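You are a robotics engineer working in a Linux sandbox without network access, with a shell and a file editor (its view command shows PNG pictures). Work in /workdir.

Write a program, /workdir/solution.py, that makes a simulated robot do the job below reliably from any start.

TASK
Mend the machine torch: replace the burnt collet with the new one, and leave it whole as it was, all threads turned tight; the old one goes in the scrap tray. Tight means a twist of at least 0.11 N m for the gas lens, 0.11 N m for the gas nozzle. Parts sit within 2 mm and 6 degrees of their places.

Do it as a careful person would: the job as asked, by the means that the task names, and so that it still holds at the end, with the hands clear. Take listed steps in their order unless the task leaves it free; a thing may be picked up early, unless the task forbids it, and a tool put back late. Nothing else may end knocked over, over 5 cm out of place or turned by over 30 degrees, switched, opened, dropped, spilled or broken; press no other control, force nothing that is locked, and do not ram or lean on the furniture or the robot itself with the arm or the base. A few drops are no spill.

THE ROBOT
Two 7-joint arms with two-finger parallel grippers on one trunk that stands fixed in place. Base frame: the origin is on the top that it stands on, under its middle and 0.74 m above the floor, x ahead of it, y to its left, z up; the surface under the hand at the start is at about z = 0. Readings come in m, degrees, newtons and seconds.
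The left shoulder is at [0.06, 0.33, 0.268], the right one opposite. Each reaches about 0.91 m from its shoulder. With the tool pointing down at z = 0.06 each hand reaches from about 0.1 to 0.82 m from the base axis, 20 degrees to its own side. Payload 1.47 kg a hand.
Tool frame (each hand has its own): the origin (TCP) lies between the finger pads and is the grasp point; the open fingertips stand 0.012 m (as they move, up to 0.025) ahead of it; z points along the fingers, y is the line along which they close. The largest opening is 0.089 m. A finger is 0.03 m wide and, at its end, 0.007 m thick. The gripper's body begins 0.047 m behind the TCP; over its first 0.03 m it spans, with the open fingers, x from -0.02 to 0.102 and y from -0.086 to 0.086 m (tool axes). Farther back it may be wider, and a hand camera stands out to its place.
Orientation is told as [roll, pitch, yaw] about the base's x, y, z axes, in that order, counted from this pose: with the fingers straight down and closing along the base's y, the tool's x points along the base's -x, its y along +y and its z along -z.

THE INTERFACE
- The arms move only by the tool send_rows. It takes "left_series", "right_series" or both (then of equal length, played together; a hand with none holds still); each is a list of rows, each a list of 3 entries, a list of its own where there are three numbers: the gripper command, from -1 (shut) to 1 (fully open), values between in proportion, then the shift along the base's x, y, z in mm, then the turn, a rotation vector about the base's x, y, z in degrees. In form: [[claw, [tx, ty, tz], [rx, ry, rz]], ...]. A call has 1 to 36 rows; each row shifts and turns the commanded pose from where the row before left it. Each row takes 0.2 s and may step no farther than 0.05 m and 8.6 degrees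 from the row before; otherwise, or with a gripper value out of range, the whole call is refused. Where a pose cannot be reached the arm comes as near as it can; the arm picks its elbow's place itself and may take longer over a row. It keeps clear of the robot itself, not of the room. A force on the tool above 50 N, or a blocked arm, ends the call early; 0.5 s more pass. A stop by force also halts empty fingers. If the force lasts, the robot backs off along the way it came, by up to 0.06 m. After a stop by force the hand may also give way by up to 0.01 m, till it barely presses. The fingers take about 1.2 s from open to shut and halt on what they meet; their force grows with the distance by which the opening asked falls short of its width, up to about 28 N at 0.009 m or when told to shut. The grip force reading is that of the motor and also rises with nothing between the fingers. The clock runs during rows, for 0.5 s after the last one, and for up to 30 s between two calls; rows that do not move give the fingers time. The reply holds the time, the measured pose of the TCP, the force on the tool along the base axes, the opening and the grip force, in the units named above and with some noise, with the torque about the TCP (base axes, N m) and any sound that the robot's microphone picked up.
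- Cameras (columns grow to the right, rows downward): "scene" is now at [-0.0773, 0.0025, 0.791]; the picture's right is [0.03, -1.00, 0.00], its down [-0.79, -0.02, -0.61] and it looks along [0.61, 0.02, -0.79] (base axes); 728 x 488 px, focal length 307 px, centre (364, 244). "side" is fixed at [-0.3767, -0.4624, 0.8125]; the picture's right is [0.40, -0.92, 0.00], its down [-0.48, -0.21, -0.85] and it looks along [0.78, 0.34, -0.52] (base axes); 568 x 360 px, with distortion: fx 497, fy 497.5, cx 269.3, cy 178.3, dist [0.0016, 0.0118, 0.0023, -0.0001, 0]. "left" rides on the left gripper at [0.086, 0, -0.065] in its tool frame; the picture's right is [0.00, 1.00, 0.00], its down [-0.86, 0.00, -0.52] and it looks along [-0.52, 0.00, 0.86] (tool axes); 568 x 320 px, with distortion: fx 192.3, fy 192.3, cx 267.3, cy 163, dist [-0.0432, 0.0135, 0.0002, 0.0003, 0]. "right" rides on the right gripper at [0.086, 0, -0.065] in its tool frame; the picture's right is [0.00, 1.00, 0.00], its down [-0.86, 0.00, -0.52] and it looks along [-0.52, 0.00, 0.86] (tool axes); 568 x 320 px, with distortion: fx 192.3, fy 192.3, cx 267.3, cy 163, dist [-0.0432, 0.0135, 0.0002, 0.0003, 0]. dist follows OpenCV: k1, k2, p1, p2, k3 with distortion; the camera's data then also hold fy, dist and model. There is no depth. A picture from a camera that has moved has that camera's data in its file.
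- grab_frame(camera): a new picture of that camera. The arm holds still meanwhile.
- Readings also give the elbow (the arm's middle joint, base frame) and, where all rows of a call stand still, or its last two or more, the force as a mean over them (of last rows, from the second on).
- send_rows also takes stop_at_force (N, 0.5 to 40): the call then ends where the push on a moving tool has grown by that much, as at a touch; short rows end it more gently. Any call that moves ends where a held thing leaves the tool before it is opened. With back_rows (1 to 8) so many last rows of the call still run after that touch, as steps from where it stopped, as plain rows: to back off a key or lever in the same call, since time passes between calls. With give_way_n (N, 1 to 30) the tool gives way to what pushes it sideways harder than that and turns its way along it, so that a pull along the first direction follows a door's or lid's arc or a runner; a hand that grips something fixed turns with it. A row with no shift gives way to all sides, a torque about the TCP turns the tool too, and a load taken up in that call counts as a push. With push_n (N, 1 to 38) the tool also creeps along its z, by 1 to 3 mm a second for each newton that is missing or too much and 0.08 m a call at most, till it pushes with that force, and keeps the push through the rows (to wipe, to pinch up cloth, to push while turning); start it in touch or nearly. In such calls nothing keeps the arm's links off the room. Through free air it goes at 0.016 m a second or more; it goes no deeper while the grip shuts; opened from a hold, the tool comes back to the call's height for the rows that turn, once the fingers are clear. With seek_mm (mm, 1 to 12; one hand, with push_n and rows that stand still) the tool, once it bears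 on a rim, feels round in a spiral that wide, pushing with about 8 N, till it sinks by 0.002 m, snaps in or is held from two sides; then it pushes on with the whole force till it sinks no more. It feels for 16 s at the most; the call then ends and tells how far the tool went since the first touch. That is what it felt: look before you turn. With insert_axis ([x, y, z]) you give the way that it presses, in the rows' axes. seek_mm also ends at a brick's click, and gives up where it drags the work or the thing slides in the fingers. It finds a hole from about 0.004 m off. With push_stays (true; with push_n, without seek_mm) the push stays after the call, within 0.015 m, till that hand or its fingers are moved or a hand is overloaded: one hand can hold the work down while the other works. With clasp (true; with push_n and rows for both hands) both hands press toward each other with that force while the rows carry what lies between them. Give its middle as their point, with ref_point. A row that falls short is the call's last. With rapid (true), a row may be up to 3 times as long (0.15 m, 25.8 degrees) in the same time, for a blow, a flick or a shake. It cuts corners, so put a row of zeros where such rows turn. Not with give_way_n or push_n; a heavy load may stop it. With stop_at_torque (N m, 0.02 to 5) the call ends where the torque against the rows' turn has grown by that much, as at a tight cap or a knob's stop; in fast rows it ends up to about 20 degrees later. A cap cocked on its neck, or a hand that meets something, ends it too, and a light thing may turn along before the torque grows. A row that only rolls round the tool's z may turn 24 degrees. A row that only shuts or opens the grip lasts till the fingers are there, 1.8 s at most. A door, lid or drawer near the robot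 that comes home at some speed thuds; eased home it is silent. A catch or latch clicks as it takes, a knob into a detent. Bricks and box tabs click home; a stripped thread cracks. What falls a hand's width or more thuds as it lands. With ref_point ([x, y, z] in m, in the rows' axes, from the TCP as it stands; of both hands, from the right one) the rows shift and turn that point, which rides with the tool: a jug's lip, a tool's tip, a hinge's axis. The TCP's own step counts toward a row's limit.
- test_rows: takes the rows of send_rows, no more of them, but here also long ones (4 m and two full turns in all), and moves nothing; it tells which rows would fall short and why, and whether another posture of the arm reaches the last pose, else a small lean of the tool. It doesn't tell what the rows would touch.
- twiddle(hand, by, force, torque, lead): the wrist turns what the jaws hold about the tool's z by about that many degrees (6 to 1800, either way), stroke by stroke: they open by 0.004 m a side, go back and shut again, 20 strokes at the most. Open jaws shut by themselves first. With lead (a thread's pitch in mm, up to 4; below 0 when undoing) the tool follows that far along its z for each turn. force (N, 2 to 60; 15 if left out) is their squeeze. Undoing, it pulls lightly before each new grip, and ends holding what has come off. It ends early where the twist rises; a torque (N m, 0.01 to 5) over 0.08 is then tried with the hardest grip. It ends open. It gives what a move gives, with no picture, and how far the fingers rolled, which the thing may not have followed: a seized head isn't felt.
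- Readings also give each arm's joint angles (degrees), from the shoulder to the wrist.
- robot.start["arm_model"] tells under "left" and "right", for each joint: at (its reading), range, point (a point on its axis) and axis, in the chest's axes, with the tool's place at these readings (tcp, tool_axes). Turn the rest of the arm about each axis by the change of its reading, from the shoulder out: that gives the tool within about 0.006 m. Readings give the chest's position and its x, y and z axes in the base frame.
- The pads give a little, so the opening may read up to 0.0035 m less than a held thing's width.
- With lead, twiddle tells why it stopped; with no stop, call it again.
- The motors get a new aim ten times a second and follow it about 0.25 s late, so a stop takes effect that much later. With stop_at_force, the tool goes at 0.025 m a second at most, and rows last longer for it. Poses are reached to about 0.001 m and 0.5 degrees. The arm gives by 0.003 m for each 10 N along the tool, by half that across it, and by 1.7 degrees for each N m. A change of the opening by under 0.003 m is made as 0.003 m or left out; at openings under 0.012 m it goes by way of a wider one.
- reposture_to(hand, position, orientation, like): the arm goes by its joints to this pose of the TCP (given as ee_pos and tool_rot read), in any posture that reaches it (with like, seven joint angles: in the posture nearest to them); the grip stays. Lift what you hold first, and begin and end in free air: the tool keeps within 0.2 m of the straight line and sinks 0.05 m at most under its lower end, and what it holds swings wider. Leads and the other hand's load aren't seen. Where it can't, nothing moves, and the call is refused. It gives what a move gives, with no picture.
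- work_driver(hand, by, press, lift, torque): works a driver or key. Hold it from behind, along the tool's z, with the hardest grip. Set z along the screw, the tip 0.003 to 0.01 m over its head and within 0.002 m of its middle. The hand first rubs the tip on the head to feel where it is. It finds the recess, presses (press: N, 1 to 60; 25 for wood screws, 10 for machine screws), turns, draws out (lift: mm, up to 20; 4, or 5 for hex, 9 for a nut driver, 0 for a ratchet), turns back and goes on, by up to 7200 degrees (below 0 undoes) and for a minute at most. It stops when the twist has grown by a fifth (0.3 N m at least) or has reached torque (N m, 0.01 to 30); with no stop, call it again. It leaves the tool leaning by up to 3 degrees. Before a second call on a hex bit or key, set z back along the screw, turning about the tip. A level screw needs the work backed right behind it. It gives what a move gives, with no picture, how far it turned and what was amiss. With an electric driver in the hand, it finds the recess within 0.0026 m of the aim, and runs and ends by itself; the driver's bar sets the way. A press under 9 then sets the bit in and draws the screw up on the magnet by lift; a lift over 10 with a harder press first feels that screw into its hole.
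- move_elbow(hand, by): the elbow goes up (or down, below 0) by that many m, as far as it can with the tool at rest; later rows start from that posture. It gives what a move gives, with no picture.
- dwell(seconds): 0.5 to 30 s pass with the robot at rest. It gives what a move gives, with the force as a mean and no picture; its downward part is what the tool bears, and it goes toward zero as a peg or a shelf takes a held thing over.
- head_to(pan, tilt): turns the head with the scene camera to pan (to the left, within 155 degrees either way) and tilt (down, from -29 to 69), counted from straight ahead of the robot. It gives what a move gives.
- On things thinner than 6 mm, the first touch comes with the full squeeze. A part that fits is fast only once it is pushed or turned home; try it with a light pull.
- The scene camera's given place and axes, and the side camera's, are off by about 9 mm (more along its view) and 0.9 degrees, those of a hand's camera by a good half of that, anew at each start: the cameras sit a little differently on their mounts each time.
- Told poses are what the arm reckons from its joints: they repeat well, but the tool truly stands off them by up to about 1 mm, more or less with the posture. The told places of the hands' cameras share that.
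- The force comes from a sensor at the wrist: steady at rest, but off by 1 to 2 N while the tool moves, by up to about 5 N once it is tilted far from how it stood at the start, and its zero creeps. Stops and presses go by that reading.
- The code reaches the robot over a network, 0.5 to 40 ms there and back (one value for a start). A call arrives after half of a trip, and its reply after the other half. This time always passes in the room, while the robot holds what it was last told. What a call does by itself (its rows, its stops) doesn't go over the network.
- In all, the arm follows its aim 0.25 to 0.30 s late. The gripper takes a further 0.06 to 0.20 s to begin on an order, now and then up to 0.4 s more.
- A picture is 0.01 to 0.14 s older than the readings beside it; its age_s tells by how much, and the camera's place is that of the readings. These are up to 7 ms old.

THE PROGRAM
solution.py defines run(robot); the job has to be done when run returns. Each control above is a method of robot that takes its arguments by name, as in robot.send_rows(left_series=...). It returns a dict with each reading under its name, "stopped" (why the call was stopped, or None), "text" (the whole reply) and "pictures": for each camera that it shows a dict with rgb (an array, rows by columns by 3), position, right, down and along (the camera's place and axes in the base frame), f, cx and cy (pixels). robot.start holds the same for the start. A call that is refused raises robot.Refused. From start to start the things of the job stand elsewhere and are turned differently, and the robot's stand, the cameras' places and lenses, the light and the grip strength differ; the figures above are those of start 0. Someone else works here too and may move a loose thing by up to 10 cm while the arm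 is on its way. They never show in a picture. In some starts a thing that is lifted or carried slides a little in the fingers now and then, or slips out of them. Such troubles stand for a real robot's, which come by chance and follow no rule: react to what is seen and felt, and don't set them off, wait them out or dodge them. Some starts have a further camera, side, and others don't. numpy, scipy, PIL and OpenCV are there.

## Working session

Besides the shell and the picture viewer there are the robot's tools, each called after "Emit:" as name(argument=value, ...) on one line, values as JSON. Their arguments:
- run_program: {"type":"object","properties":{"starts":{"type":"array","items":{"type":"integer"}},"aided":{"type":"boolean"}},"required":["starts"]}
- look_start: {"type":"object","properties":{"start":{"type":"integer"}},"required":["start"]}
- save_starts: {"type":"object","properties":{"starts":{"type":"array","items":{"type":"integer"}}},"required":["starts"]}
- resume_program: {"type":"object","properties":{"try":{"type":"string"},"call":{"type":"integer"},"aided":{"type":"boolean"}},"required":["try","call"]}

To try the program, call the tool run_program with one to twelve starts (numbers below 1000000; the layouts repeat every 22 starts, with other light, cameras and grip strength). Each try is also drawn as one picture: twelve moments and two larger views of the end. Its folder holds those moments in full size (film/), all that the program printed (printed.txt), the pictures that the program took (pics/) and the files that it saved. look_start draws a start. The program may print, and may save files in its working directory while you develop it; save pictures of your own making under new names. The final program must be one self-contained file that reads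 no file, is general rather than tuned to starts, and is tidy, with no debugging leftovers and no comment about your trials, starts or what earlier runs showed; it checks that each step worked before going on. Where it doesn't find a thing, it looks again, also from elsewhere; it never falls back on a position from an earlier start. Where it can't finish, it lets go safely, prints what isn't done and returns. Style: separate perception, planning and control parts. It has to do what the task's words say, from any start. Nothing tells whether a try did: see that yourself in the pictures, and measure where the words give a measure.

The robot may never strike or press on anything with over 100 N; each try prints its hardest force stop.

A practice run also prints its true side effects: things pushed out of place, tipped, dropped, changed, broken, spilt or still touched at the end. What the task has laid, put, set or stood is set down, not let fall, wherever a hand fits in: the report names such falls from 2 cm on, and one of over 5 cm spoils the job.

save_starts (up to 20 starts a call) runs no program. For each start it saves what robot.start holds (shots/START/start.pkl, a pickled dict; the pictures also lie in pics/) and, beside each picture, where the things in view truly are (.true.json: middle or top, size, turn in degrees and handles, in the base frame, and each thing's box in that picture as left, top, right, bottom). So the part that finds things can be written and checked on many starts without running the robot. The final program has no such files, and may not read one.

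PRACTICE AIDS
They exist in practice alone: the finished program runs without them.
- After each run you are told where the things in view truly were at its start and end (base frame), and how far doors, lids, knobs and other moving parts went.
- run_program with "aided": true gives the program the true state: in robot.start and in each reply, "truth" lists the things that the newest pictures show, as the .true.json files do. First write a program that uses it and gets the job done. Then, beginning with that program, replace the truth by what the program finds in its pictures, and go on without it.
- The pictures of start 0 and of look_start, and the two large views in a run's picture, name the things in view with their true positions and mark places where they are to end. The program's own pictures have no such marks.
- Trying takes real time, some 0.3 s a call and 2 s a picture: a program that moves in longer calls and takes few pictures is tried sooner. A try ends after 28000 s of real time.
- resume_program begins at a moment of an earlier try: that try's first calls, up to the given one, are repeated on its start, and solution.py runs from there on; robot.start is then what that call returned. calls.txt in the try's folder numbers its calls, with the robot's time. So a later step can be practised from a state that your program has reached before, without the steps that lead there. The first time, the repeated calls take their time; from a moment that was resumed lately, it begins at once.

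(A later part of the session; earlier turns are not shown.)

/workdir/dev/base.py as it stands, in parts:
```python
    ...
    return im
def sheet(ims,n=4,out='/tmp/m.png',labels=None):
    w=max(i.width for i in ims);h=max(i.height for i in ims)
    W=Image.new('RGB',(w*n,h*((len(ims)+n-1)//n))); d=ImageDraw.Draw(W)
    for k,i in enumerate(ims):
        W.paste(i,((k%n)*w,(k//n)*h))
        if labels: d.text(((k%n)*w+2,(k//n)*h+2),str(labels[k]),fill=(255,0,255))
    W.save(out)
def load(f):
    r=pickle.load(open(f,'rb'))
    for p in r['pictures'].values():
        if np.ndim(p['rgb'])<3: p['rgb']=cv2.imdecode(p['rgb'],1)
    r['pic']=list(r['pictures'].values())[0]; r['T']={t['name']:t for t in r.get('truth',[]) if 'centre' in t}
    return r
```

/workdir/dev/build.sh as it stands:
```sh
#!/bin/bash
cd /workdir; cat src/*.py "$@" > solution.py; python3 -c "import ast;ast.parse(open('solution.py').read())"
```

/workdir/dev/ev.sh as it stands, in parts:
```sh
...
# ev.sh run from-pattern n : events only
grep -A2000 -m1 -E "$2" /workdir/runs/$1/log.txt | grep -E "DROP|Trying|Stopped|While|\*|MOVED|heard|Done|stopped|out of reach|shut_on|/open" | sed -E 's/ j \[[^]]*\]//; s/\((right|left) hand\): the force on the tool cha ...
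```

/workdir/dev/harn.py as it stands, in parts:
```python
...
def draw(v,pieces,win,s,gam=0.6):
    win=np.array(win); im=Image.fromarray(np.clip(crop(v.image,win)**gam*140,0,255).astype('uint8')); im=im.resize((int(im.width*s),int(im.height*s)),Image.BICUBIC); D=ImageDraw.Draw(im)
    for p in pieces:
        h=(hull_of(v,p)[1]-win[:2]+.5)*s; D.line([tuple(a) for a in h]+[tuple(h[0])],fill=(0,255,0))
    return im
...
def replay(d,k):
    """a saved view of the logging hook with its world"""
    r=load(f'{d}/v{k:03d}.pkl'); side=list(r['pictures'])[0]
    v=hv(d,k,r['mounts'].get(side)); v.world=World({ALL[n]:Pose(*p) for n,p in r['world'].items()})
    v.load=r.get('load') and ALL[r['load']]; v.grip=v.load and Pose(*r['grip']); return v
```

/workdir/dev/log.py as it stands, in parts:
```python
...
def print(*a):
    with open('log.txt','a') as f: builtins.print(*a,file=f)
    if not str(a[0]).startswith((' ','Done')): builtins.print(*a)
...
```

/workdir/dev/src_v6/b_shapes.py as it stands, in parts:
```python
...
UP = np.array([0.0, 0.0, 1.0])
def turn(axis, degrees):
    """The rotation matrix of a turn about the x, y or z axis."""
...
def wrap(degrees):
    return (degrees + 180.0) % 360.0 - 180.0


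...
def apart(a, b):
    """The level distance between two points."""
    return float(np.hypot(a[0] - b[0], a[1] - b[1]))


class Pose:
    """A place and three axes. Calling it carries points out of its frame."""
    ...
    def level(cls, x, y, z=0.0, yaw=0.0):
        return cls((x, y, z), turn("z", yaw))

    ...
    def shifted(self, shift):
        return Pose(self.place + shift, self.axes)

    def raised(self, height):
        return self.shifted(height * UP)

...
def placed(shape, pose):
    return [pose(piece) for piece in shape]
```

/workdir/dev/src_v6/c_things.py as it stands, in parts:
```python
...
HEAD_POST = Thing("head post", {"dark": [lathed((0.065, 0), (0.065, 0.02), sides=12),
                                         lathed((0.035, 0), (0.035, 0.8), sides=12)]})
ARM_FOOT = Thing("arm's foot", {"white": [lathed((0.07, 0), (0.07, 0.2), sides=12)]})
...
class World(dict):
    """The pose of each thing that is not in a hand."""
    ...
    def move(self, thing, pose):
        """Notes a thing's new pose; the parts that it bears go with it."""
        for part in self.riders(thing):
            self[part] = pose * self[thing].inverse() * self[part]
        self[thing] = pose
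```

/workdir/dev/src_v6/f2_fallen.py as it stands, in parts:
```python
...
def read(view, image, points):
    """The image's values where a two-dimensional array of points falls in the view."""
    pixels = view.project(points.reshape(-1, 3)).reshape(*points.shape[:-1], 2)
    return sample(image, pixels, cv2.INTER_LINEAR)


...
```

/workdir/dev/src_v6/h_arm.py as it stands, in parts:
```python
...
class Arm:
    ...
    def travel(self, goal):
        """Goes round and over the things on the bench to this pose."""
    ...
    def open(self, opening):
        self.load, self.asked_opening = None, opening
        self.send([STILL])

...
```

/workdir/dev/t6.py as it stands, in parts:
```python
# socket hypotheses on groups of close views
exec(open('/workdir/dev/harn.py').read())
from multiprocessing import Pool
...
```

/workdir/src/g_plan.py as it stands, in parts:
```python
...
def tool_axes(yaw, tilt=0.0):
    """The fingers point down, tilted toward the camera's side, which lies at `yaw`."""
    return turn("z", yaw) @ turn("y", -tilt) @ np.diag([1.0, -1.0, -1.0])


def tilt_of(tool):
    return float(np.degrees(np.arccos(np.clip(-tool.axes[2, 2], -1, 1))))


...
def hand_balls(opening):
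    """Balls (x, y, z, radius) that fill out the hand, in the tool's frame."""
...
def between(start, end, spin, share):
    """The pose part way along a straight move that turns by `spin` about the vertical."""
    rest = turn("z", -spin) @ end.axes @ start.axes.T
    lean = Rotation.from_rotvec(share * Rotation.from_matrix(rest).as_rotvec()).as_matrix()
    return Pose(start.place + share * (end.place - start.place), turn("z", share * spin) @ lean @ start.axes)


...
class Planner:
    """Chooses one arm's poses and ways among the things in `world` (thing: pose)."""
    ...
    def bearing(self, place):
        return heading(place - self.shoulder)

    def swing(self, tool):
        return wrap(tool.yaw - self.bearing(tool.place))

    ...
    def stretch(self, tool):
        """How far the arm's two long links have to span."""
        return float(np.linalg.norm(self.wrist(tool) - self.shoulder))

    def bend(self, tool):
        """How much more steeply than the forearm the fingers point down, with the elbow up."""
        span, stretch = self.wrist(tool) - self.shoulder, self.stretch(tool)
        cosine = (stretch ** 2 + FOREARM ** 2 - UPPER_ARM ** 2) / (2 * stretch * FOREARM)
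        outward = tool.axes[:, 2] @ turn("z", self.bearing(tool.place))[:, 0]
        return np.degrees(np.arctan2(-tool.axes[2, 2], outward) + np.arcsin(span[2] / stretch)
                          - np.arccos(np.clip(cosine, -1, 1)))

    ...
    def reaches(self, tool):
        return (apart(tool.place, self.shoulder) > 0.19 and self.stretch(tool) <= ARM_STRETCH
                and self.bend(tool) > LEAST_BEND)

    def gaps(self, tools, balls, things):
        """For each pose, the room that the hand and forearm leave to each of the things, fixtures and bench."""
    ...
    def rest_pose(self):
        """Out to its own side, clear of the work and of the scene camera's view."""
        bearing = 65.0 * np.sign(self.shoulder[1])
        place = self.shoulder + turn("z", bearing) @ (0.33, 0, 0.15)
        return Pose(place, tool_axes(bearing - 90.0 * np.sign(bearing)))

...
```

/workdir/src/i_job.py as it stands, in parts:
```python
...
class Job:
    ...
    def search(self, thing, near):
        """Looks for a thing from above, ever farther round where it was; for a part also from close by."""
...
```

View /workdir/start0/pics/000_side.png

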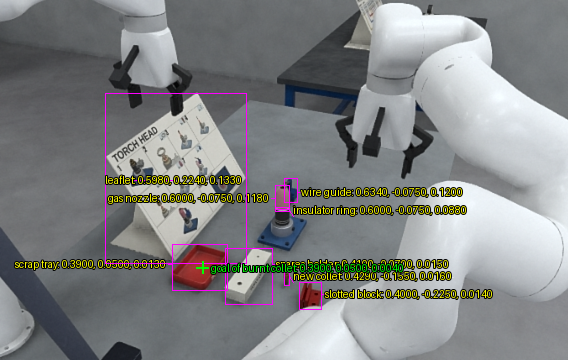

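```bash
cd /workdir && ls runs/030_start706 | grep -v '^v' ; ls runs/030_start706/film; sed -n 88,150p runs/030_start706/log.txt | sed -E 's#/follow/send2?##; s/ F \[[^]]*\]//; s/ e \[[^]]*\]//; s/ Tz [-0-9.]*//' | cut -c1-230
```

```text
calls.txt
film
film.png
log.txt
pics
printed.txt
solution.py
00_0s.png
01_14s.png
02_30s.png
03_67s.png
04_91s.png
05_112s.png
06_142s.png
07_180s.png
08_224s.png
09_287s.png
10_341s.png
11_393s.png
      r travel/go/follow 26 t 180.0 p [0.1751, -0.0022, 0.2302] r [0.1, -0.1, 171.4] w 0.0121 j [-1, -50, 56, 136, 40, 80, 43] 
   v030 right look_at
      r travel/go/follow 8 t 182.2 p [0.1213, 0.0058, 0.142] r [0.1, -0.1, 171.4] w 0.0121 j [4, -53, 68, 145, 52, 70, 46] 
   v031 right look_at
      r travel/go/follow 9 t 186.2 p [0.0884, -0.1166, 0.2304] r [-0.2, 0.0, -167.8] w 0.0121 j [62, -57, 14, 158, 12, 79, 56] 
   v032 right look_at
      r travel/go/follow 29 t 192.6 p [-0.0842, -0.1699, 0.2303] r [0.1, 0.1, 22.1] w 0.0121 j [134, -55, -1, 158, -1, 77, -68] 
   v033 right look_at
   * MISSES slotted block at [ 0.0746  0.1001 -0.    ] yaw 99.1 lean 0.0 ERR [-0.4  0.1 -0.5] tyaw -81.0 ttilt 0
   * find_loose False slotted block at [ 0.0746  0.1001 -0.    ] yaw 99.1 lean 0.0 ERR [-0.4  0.1 -0.5] tyaw -81.0 ttilt 0 cpu 0.0
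      r travel/go/follow 29 t 199.2 p [0.0177, -0.1319, 0.1127] r [0.1, 0.0, -168.0] w 0.0121 j [77, -57, 30, 175, 29, 61, 68] 
   v034 right look_at
      r travel/go/follow 29 t 205.7 p [-0.0182, -0.1424, 0.112] r [-0.1, 0.0, 22.2] w 0.0121 j [118, -52, -7, 176, -7, 55, -84] 
   v035 right look_at
   * find_part True wire guide at [ 0.0913 -0.0902  0.018 ] yaw 69.7 lean 90.0 ERR [0.2 0.1 0. ] tyaw 70.0 ttilt 90 cpu 6.7
      r pick/approach/open 1 t 224.0 p [-0.0182, -0.1424, 0.112] r [-0.1, 0.0, 22.2] w 0.044 j [118, -52, -7, 176, -7, 55, -84] 
      r travel/go/follow 33 t 227.7 p [0.0216, -0.1186, 0.1098] r [-0.1, 0.0, -70.7] w 0.044 j [93, -47, 8, 174, 7, 52, -14] right hand out of reach, approached as far as the arm can: row 15 (row 15: the arm would meet the robot's
      r travel/go/follow 18 t 228.4 p [0.0216, -0.1186, 0.1097] r [-0.1, 0.0, -70.7] w 0.044 j [93, -47, 8, 175, 7, 52, -14] right hand out of reach, approached as far as the arm can: row 1 (row 1: the arm would meet the robot's b
Trying again, since the arm has fallen short.
      r move/go/follow 3 t 229.5 p [0.0221, -0.1191, 0.1603] r [-0.1, 0.1, -70.7] w 0.044 j [94, -53, 6, 168, 5, 64, -14] 
      r travel/go/follow 21 t 234.3 p [0.1804, -0.1102, 0.2304] r [0.1, 0.2, 167.7] w 0.044 j [45, -47, 12, 153, 9, 73, 63] 
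   v036 right look_at
      r travel/go/follow 9 t 236.8 p [0.0979, -0.0899, 0.1363] r [-0.1, 0.1, 170.6] w 0.044 j [56, -45, 27, 166, 22, 57, 72] 
   v037 right look_at
      r travel/go/follow 12 t 239.8 p [0.326, -0.1548, 0.2301] r [0.1, -0.2, 135.0] w 0.044 j [26, -30, 5, 144, 3, 65, 75] 
   v038 right look_at
      r travel/go/follow 17 t 243.8 p [0.32, -0.0206, 0.2298] r [0.0, -0.1, -130.0] w 0.044 j [45, -12, 4, 129, 0, 62, 0] 
   v039 right look_at
      r travel/go/follow 17 t 247.7 p [0.1871, -0.0386, 0.2302] r [0.0, 0.2, -35.0] w 0.044 j [67, -30, -1, 144, 0, 65, -78] 
   v040 right look_at
      r travel/go/follow 30 t 254.4 p [0.2378, -0.1616, 0.2145] r [-0.1, -0.2, 133.2] w 0.044 j [17, -50, 21, 156, 17, 72, 72] 
   v041 right look_at
      r travel/go/follow 17 t 258.4 p [0.2378, -0.1331, 0.2144] r [0.0, 0.0, -131.8] w 0.044 j [41, -42, 5, 154, 4, 67, -4] 
   v042 right look_at
      r travel/go/follow 17 t 262.4 p [0.2101, -0.1358, 0.2148] r [-0.2, 0.1, -36.8] w 0.044 j [66, -47, -11, 156, -9, 70, -82] 
   v043 right look_at
   * find_part False wire guide at [ 0.0913 -0.0902  0.018 ] yaw 69.7 lean 90.0 ERR [0.2 0.1 0. ] tyaw 70.0 ttilt 90 cpu 0.1
      r travel/go/follow 30 t 269.1 p [0.288, -0.1174, 0.1422] r [0.0, 0.2, 135.4] w 0.044 j [18, -26, 25, 155, 14, 50, 76] 
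   v044 right look_at
      r travel/go/follow 17 t 273.1 p [0.2858, -0.0622, 0.1426] r [0.0, -0.1, -129.6] w 0.044 j [34, -16, 15, 148, 5, 47, -5] 
   v045 right look_at
      r travel/go/follow 18 t 277.3 p [0.2017, -0.0488, 0.2021] r [0.2, -0.1, -34.9] w 0.044 j [58, -29, 4, 148, 2, 60, -83] 
   v046 right look_at
   * find_part False wire guide at [ 0.0913 -0.0902  0.018 ] yaw 69.7 lean 90.0 ERR [0.2 0.1 0. ] tyaw 70.0 ttilt 90 cpu 0.1
      r travel/go/follow 26 t 283.1 p [0.2611, 0.0233, 0.2304] r [0.2, 0.2, 158.5] w 0.044 j [27, -13, 31, 129, 7, 63, 75] 
   v047 right look_at
      r travel/go/follow 17 t 287.1 p [0.2029, 0.1435, 0.2301] r [-0.1, -0.1, -106.3] w 0.044 j [37, 6, 37, 110, -3, 64, 2] 
   v048 right look_at
      r travel/go/follow 17 t 291.2 p [0.1944, 0.0492, 0.1124] r [0.1, -0.1, 158.8] w 0.044 j [35, -2, 35, 140, 2, 42, 89] 
   v049 right look_at
      r travel/go/follow 17 t 295.2 p [0.1821, 0.075, 0.1125] r [0.0, 0.2, -106.3] w 0.044 j [37, 1, 35, 136, -1, 42, 0] 
   v050 right look_at
      r travel/go/follow 17 t 299.1 p [0.1578, 0.0601, 0.1123] r [0.0, 0.0, -11.4] w 0.044 j [39, -3, 36, 140, 2, 41, -94] 
   v051 right look_at
   * find_part False wire guide at [ 0.0913 -0.0902  0.018 ] yaw 69.7 lean 90.0 ERR [0.2 0.1 0. ] tyaw 70.0 ttilt 90 cpu 0.1
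      r travel/go/follow 26 t 305.0 p [0.1331, 0.063, 0.2901] r [0.1, 0.2, -176.7] w 0.044 j [21, -25, 48, 121, 18, 76, 59] 
   v052 right look_at
      r travel/go/follow 6 t 306.8 p [0.1331, 0.0633, 0.2921] r [0.1, 0.2, -176.6] w 0.044 j [21, -25, 48, 121, 18, 76, 59] 
   v053 right look_at
      r travel/go/follow 20 t 309.7 p [-0.0025, 0.0235, 0.2597] r [0.1, 0.0, -114.6] w 0.044 j [47, -32, 43, 132, 22, 73, 13] right hand out of reach, approached as far as the arm can: row 11 (row 11: the arm would meet the robot'
      r travel/go/follow 8 t 310.4 p [-0.0025, 0.0235, 0.2596] r [0.1, 0.0, -114.7] w 0.044 j [47, -32, 43, 132, 22, 73, 13] right hand out of reach, approached as far as the arm can: row 1 (row 1: the arm would meet the robot's b
      r travel/go/follow 24 t 311.6 p [-0.0025, 0.0235, 0.2596] r [0.1, 0.0, -114.7] w 0.044 j [47, -32, 43, 132, 22, 73, 13] right hand out of reach, approached as far as the arm can: row 3 (row 3: the arm would meet the robot's 
      r travel/go/follow 20 t 312.4 p [-0.0025, 0.0235, 0.2596] r [0.1, 0.0, -114.7] w 0.044 j [47, -32, 43, 132, 22, 73, 13] right hand out of reach, approached as far as the arm can: row 1 (row 1: the arm would meet the robot's 
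```

```bash
cd /workdir && cat dev/base.py; cat > /tmp/a.py <<'E'
exec(open('/workdir/dev/harn.py').read())
d='/workdir/runs/030_start706'
ims=[]
for k in (30,31,32,33,34,35,52,53):
    v=replay(d,k)
    ims.append(draw(v,placed(HEAD_POST.shape,Pose())+placed(ARM_FOOT.shape,Pose.level(0.06,-0.33))+placed(ARM_FOOT.shape,Pose.level(0.06,0.33)),(0,0,568,320),1.0))
W=Image.new('RGB',(568*3,320*3))
for i,im in enumerate(ims): W.paste(im,(568*(i%3),320*(i//3)))
W.save('/tmp/m.png')
E
python3 /tmp/a.py
```

```text
import pickle,glob,json,os,time
_src=''.join(open(f).read() for f in sorted(glob.glob('/workdir/src/*.py')))
exec(compile(_src,'solution','exec'))
from PIL import Image,ImageDraw
np.set_printoptions(precision=4,suppress=True,linewidth=200)
def V(f,cal=None,own=()):
    r=pickle.load(open(f,'rb')); return View(list(r['pictures'].values())[0],cal,own)
def overlay(v,items,win=None,s=4,margin=15):
    if win is None: win=v.window([p for sh,po,_ in items for p in placed(sh,po)],margin)
    im=Image.fromarray(np.clip(crop(v.image,win)*120,0,255).astype('uint8')); im=im.resize((im.width*s,im.height*s),Image.BICUBIC); d=ImageDraw.Draw(im)
    for sh,po,hid in items:
        pts,_=outline(v,sh,po,hid)
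        if len(pts):
            for u,w in (v.project(po(pts))-win[:2]+0.5)*s: d.point([u,w],fill=(0,255,0)); d.point([u-1,w],fill=(0,255,0))
    return im
def sheet(ims,n=4,out='/tmp/m.png',labels=None):
    w=max(i.width for i in ims);h=max(i.height for i in ims)
    W=Image.new('RGB',(w*n,h*((len(ims)+n-1)//n))); d=ImageDraw.Draw(W)
    for k,i in enumerate(ims):
        W.paste(i,((k%n)*w,(k//n)*h))
        if labels: d.text(((k%n)*w+2,(k//n)*h+2),str(labels[k]),fill=(255,0,255))
    W.save(out)
def load(f):
    r=pickle.load(open(f,'rb'))
    for p in r['pictures'].values():
        if np.ndim(p['rgb'])<3: p['rgb']=cv2.imdecode(p['rgb'],1)
    r['pic']=list(r['pictures'].values())[0]; r['T']={t['name']:t for t in r.get('truth',[]) if 'centre' in t}
    return r
```

View /tmp/m.png

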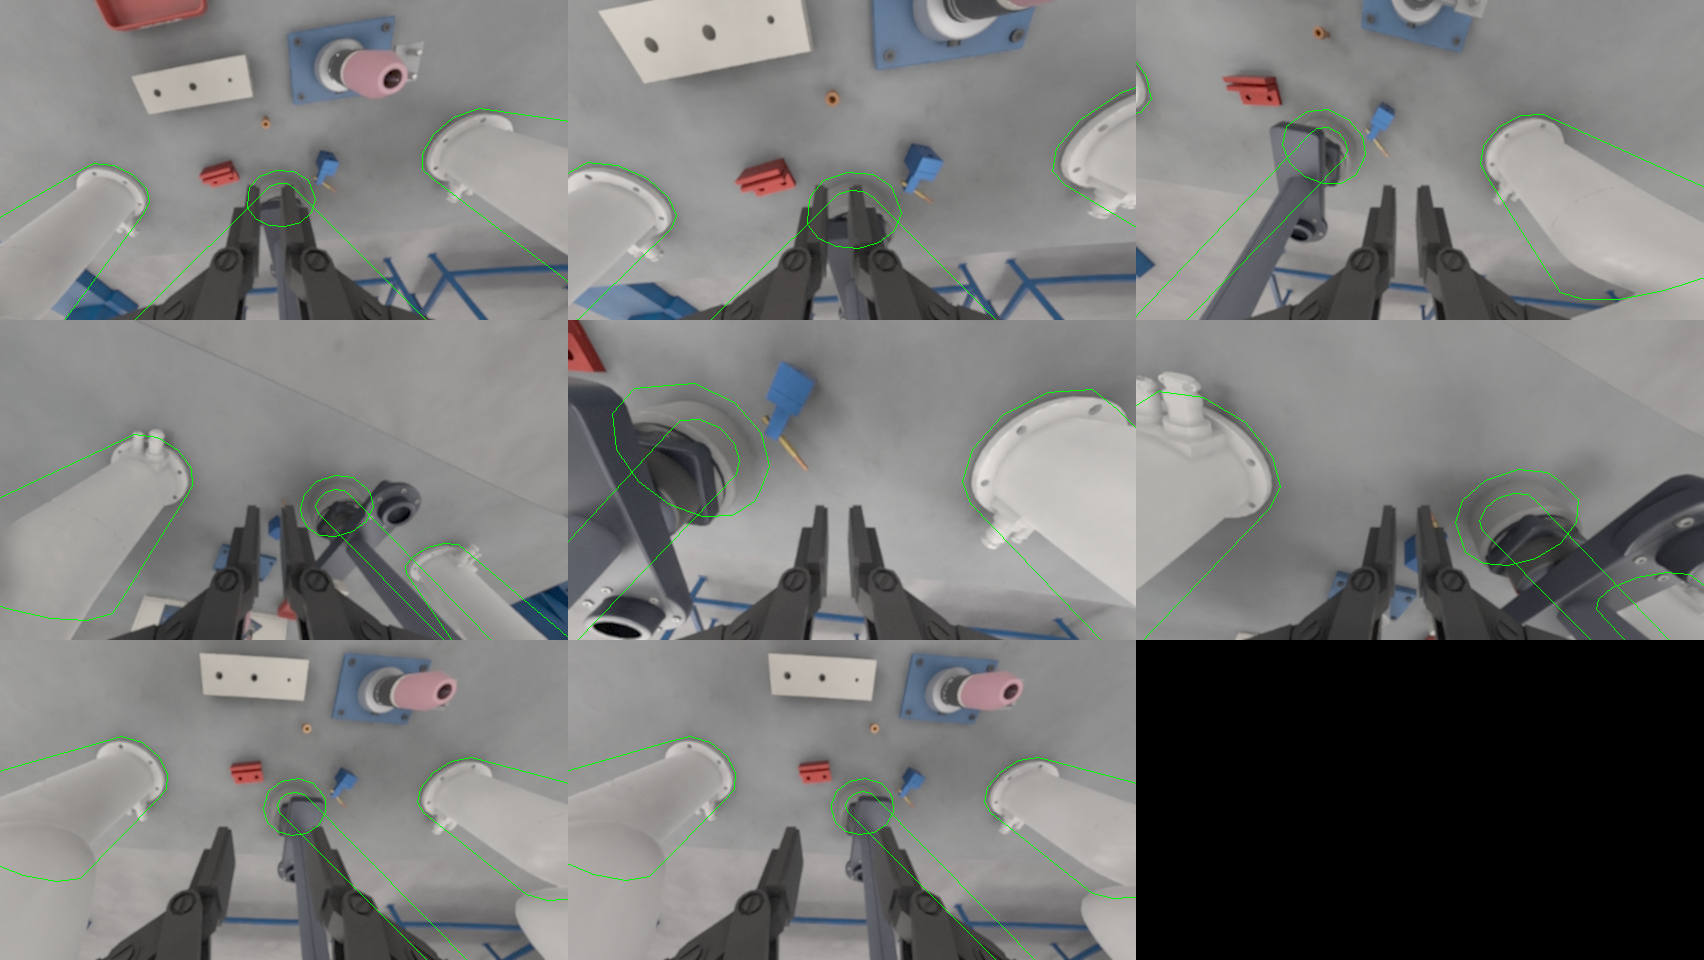

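```bash
cd /workdir && cp -r src dev/src_v7 && cat > dev/map.py <<'E'


# ---- development only: map the robot's own keep-out zones
import pickle
def run(robot):
    job = Job(robot); rng=np.random.default_rng(0); out=[]
    for arm in job.arms:
        arm.move(arm.aim.raised(max(0.4 - arm.aim.place[2], 0)))
        arm.travel(arm.planner.rest_pose())
    robot.head_to(pan=-24,tilt=68)
    arm=job.arms[1]; P=arm.planner
    hub=Pose((0.38,-0.15,0.3),tool_axes(P.bearing(np.array([0.38,-0.15,0]))))
    arm.travel(hub)
    def row(a,b): return [1.0,np.round(1000*(b.place-a.place),1).tolist(),Rotation.from_matrix(b.axes@a.axes.T).as_rotvec(degrees=True).round(2).tolist()]
    for k in range(420):
        kind=k%3
        if kind==0:   # own shoulder
            b=rng.uniform(0,110); d=turn('z',b)@(1,0,0); start=P.shoulder*(1,1,0)+0.34*d; 
            if b>60: start=P.shoulder*(1,1,0)+0.26*d
        elif kind==1: # head post
            b=rng.uniform(-80,50); d=turn('z',b)@(1,0,0); start=0.24*d if b>-50 else 0.17*d
        else:
            b=rng.uniform(-80,0); d=turn('z',b)@(1,0,0); start=np.array([0.06,0.33,0])+0.33*d
        start=start+UP*rng.choice([0.03,0.07,0.12,0.2,0.28])
        tilt=rng.choice([0,0,0,-20,20,-35,35,-50,50]); swing=rng.uniform(-115,115)
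        S=Pose(start,tool_axes(P.bearing(start)+swing,tilt))
        mid=Pose(start*(1,1,0)+0.25*UP,tool_axes(S.yaw))
        poses=[hub,between(hub,mid,wrap(P.bearing(start)-P.bearing(hub.place))+swing,0.5),mid,S]+[S.shifted(-0.008*(i+1)*d) for i in range(30)]
        rows=[row(a,b) for a,b in zip(poses,poses[1:])]
        try: r=robot.test_rows(right_series=rows)
        except robot.Refused as e: r={'text':'REFUSED '+str(e)}
        if k<6: print({a:b for a,b in r.items() if a!='pictures'})
        out.append((kind,[(p.place,p.axes) for p in poses[1:]],r['text']))
    pickle.dump(out,open('map.pkl','wb'))
    print(robot.test_rows(right_series=[[1.0,[10,0,0],[0,0,0]]]))
E
dev/build.sh dev/map.py
```

```text
(no output)
```

Emit:
run_program(starts=[2], aided=true)

```text
start 2: the program ran to its end; ended at 31 s after 427 calls; force stops 0; side effects: none; picture: runs/031_start2/film.png
truly, at the start (base frame, m): insulator ring middle [0.225, -0.1, 0.088], turned -90.0 degrees; new collet middle [0.165, 0.004, 0.016], turned -131.0 degrees; wire guide middle [0.225, -0.134, 0.12], turned -90.0 degrees; gas nozzle middle [0.225, -0.1, 0.118], turned -90.0 degrees; scrap top [0.35, 0.11, 0.004], turned -90.0 degrees; leaflet middle [0.542, -0.099, 0.133], turned -84.0 degrees; scrap tray middle [0.35, 0.11, 0.013], turned -90.0 degrees; spares holder middle [0.23, 0.09, 0.015], turned -90.0 degrees; slotted block middle [0.075, 0.1, 0.014], turned -81.0 degrees
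truly, at the end (base frame, m): insulator ring middle [0.225, -0.1, 0.088], turned -90.0 degrees; new collet middle [0.165, 0.004, 0.016], turned -131.0 degrees; wire guide middle [0.225, -0.134, 0.12], turned -90.0 degrees; gas nozzle middle [0.225, -0.1, 0.118], turned -90.0 degrees; scrap top [0.35, 0.11, 0.004], turned -90.0 degrees; leaflet middle [0.542, -0.099, 0.133], turned -84.0 degrees; scrap tray middle [0.35, 0.11, 0.013], turned -90.0 degrees; spares holder middle [0.23, 0.09, 0.015], turned -90.0 degrees
ast pose from here)', 'right hand would fall short': 'row 20, 21, 22, 23, 24, 25, 26, 27, 28, 29, 30, 31, 32, 33 (row 20: the arm would meet the other arm; short by 0.008 m and 0.0 degrees; no clear posture reaches the last pose from here)', 'truth': [{'name': 'insulator ring', 'centre': [0.225, -0.1, 0.088], 'size': [0.036, 0.036, 0.006], 'yaw': -90.0, 'tilt': 0, 'foot_top_z': [0.085, 0.091]}, {'name': 'new collet', 'centre': [0.165, 0.004, 0.016], 'size': [0.013, 0.013, 0.031], 'yaw': -131.0, 'tilt': 0, 'foot_top_z': [0.0, 0.031]}, {'name': 'wire guide', 'centre': [0.225, -0.134, 0.12], 'size': [0.053, 0.036, 0.07], 'yaw': -90.0, 'tilt': 0, 'foot_top_z': [0.085, 0.155]}, {'name': 'gas nozzle', 'centre': [0.225, -0.1, 0.118], 'size': [0.036, 0.036, 0.054], 'yaw': -90.0, 'tilt': 0, 'foot_top_z': [0.091, 0.145]}, {'name': 'scrap', 'top': [0.35, 0.11, 0.004], 'size': [0.114, 0.084], 'yaw': -90.0}, {'name': 'leaflet', 'centre': [0.542, -0.099, 0.133], 'size': [0.42, 0.193, 0.265], 'yaw': -84.0, 'tilt': 0, 'foot_top_z': [0.0, 0.265]}, {'name': 'scrap tray', 'centre': [0.35, 0.11, 0.013], 'size': [0.12, 0.09, 0.025], 'yaw': -90.0, 'tilt': 0, 'foot_top_z': [0.0, 0.025]}, {'name': 'spares holder', 'centre': [0.23, 0.09, 0.015], 'size': [0.15, 0.05, 0.03], 'yaw':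 -90.0, 'tilt': 0, 'foot_top_z': [0.0, 0.03]}]}
{'stopped': None, 'text': 'every row is in reach', 'every row is in reach': '', 'truth': [{'name': 'insulator ring', 'centre': [0.225, -0.1, 0.088], 'size': [0.036, 0.036, 0.006], 'yaw': -90.0, 'tilt': 0, 'foot_top_z': [0.085, 0.091]}, {'name': 'new collet', 'centre': [0.165, 0.004, 0.016], 'size': [0.013, 0.013, 0.031], 'yaw': -131.0, 'tilt': 0, 'foot_top_z': [0.0, 0.031]}, {'name': 'wire guide', 'centre': [0.225, -0.134, 0.12], 'size': [0.053, 0.036, 0.07], 'yaw': -90.0, 'tilt': 0, 'foot_top_z': [0.085, 0.155]}, {'name': 'gas nozzle', 'centre': [0.225, -0.1, 0.118], 'size': [0.036, 0.036, 0.054], 'yaw': -90.0, 'tilt': 0, 'foot_top_z': [0.091, 0.145]}, {'name': 'scrap', 'top': [0.35, 0.11, 0.004], 'size': [0.114, 0.084], 'yaw': -90.0}, {'name': 'leaflet', 'centre': [0.542, -0.099, 0.133], 'size': [0.42, 0.193, 0.265], 'yaw': -84.0, 'tilt': 0, 'foot_top_z': [0.0, 0.265]}, {'name': 'scrap tray', 'centre': [0.35, 0.11, 0.013], 'size': [0.12, 0.09, 0.025], 'yaw': -90.0, 'tilt': 0, 'foot_top_z': [0.0, 0.025]}, {'name': 'spares holder', 'centre': [0.23, 0.09, 0.015], 'size': [0.15, 0.05, 0.03], 'yaw': -90.0, 'tilt': 0, 'foot_top_z': [0.0, 0.03]}], 'pictures': {}}
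```

```bash
cd /workdir && cat > /tmp/a.py <<'E'
exec(open('/workdir/dev/base.py').read())
import re,collections
M=pickle.load(open('/workdir/runs/031_start2/map.pkl','rb'))
sh={'left':np.array([.06,.33,.268]),'right':np.array([.06,-.33,.268])}
P=Planner('right',sh,World())
print(M[0][2]); print(M[1][2])
rows=[]
for kind,poses,text in M:
    m=re.search(r'\(row (\d+): ([^;]*);',text)
    if not m: 
        rows.append((kind,None,text[:30],Pose(*poses[-1]),Pose(*poses[-1]))); continue
    k=int(m.group(1)); rows.append((kind,k,m.group(2),Pose(*poses[k-1]),Pose(*poses[max(k-2,0)])))
print(collections.Counter((r[0],r[2],None if r[1] is None else r[1]<=3) for r in rows))
for kind in range(3):
  print('kind',kind)
  L=[]
  for kd,k,why,bad,ok in rows:
    if kd!=kind or k is None: continue
    g=P.gaps([bad],hand_balls(0.0887),{})[0]
    L.append((why[:30],k,round(P.stretch(bad),3),round(apart(bad.place,P.shoulder),3),bad.place.round(3).tolist(),'sw',round(P.swing(bad)),'tilt',round(tilt_of(bad)),'bend',round(P.bend(bad)) if P.stretch(bad)>0.06 else 0,'gaps',g[:3].round(3).tolist(),P.reaches(bad)))
  L.sort(key=lambda l:(l[0],l[2] if kind==0 else l[12][0 if kind==1 else 1]))
  for l in L:
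    if l[-1] and min(l[12])>-0.01: print(*l)
E
python3 /tmp/a.py 2>&1 | cut -c1-220
```

```text
right hand would fall short: row 17, 18, 19, 20, 21, 22, 23, 24, 25, 26, 27, 28, 29, 30, 31, 32, 33 (row 17: the arm would meet the robot's body; short by 0.004 m and 0.0 degrees; no clear posture reaches the last pose f
right hand would fall short: row 11, 12, 13, 14, 15, 16, 17, 18, 19, 20, 21, 22, 23, 24, 25, 26, 27, 28, 29, 30, 31, 32, 33 (row 11: the arm would meet the robot's body; short by 0.007 m and 0.0 degrees; no clear posture
Counter({(1, "the arm would meet the robot's body", False): 106, (2, 'the arm would meet the other arm', False): 88, (0, "the arm would meet the robot's body", False): 85, (2, "the arm would meet the robot's body", False
kind 0
joint 2, 4 at its end (1 is at 9 0.098 0.212 [0.162, -0.144, 0.12] sw 49 tilt 35 bend 43 gaps [0.111, 0.313, 0.047] True
joint 2, 4 at its end (1 is at 5 0.099 0.244 [0.018, -0.089, 0.2] sw -1 tilt 35 bend 70 gaps [0.002, 0.247, 0.058] True
joint 2, 4 at its end (1 is at 6 0.109 0.236 [0.132, -0.105, 0.2] sw 20 tilt 35 bend 66 gaps [0.082, 0.268, 0.058] True
joint 4 at its end (1 is at th 3 0.064 0.26 [0.116, -0.076, 0.12] sw -14 tilt 35 bend 39 gaps [0.03, 0.243, 0.024] True
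the arm would meet the robot's 2 0.294 0.26 [-0.026, -0.085, 0.25] sw -73 tilt 0 bend 87 gaps [-0.004, 0.216, 0.11] True
the arm would meet the robot's 2 0.294 0.26 [-0.026, -0.084, 0.25] sw -3 tilt 0 bend 87 gaps [-0.009, 0.209, 0.144] True
the arm would meet the robot's 3 0.327 0.26 [-0.021, -0.083, 0.12] sw 64 tilt 50 bend 74 gaps [-0.009, 0.231, 0.105] True
kind 1
joint 1, 4 at its end (1 is at 3 0.084 0.196 [0.1, -0.138, 0.2] sw -31 tilt 50 bend 47 gaps [0.072, 0.289, 0.018] True
joint 2, 4 at its end (1 is at 14 0.1 0.248 [0.123, -0.09, 0.12] sw 40 tilt 35 bend 33 gaps [0.064, 0.251, 0.045] True
the arm would meet the other a 2 0.491 0.51 [0.172, 0.168, 0.25] sw 95 tilt 0 bend 81 gaps [0.037, 0.012, 0.225] True
the arm would meet the other a 2 0.487 0.506 [0.176, 0.163, 0.25] sw 84 tilt 0 bend 81 gaps [0.04, 0.003, 0.225] True
the arm would meet the other a 3 0.549 0.505 [0.178, 0.162, 0.2] sw -16 tilt 20 bend 100 gaps [0.056, -0.003, 0.202] True
the arm would meet the other a 3 0.419 0.497 [0.187, 0.15, 0.03] sw 84 tilt 20 bend 43 gaps [0.097, 0.052, 0.112] True
the arm would meet the other a 3 0.628 0.502 [0.182, 0.157, 0.07] sw -24 tilt 50 bend 125 gaps [0.098, 0.025, 0.234] True
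the arm would meet the robot's 10 0.211 0.222 [0.025, -0.111, 0.03] sw 81 tilt 35 bend 36 gaps [-0.009, 0.268, 0.053] True
the arm would meet the robot's 8 0.339 0.212 [0.055, -0.118, 0.28] sw -119 tilt 35 bend 100 gaps [-0.002, 0.226, 0.085] True
kind 2
the arm would meet the other a 24 0.521 0.565 [0.181, 0.222, 0.2] sw -96 tilt 0 bend 77 gaps [0.036, -0.009, 0.196] True
the arm would meet the other a 20 0.489 0.491 [0.142, 0.154, 0.28] sw -50 tilt 0 bend 85 gaps [0.022, -0.009, 0.242] True
the arm would meet the other a 23 0.449 0.514 [0.137, 0.178, 0.12] sw -100 tilt 0 bend 61 gaps [0.015, -0.005, 0.149] True
the arm would meet the other a 17 0.472 0.453 [0.116, 0.119, 0.12] sw -23 tilt 20 bend 83 gaps [0.027, -0.004, 0.155] True
the arm would meet the other a 23 0.423 0.499 [0.107, 0.166, 0.03] sw 75 tilt 0 bend 47 gaps [-0.001, -0.001, 0.114] True
the arm would meet the other a 25 0.459 0.517 [0.11, 0.184, 0.28] sw -127 tilt 20 bend 67 gaps [0.049, -0.001, 0.225] True
the arm would meet the other a 23 0.425 0.501 [0.111, 0.168, 0.03] sw -51 tilt 0 bend 47 gaps [0.001, -0.001, 0.116] True
the arm would meet the other a 21 0.442 0.48 [0.101, 0.149, 0.2] sw 69 tilt 0 bend 72 gaps [-0.003, -0.0, 0.193] True
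the arm would meet the other a 19 0.471 0.469 [0.116, 0.136, 0.28] sw -74 tilt 0 bend 84 gaps [0.004, -0.0, 0.242] True
the arm would meet the other a 27 0.424 0.569 [0.156, 0.231, 0.28] sw -130 tilt 50 bend 28 gaps [0.11, 0.001, 0.166] True
the arm would meet the other a 21 0.446 0.484 [0.112, 0.152, 0.2] sw 73 tilt 0 bend 72 gaps [0.005, 0.003, 0.193] True
the arm would meet the other a 20 0.482 0.483 [0.128, 0.148, 0.28] sw 75 tilt 0 bend 85 gaps [0.014, 0.006, 0.242] True
the arm would meet the other a 23 0.4 0.498 [0.105, 0.166, 0.2] sw 65 tilt 35 bend 45 gaps [0.082, 0.008, 0.152] True
the arm would meet the other a 26 0.457 0.567 [0.164, 0.227, 0.28] sw -130 tilt 35 bend 49 gaps [0.095, 0.008, 0.2] True
the arm would meet the other a 25 0.381 0.548 [0.156, 0.209, 0.28] sw 41 tilt 50 bend 21 gaps [0.098, 0.01, 0.161] True
the arm would meet the other a 20 0.485 0.486 [0.134, 0.15, 0.28] sw -21 tilt 0 bend 85 gaps [0.017, 0.01, 0.242] True
the arm would meet the other a 17 0.467 0.507 [0.195, 0.159, 0.2] sw 87 tilt 0 bend 73 gaps [0.052, 0.013, 0.193] True
the arm would meet the other a 17 0.421 0.457 [0.125, 0.122, 0.2] sw 62 tilt 0 bend 71 gaps [0.011, 0.013, 0.193] True
the arm would meet the robot's 33 0.527 0.616 [0.136, 0.282, 0.03] sw -104 tilt 50 bend 33 gaps [0.1, -0.006, 0.171] True
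```

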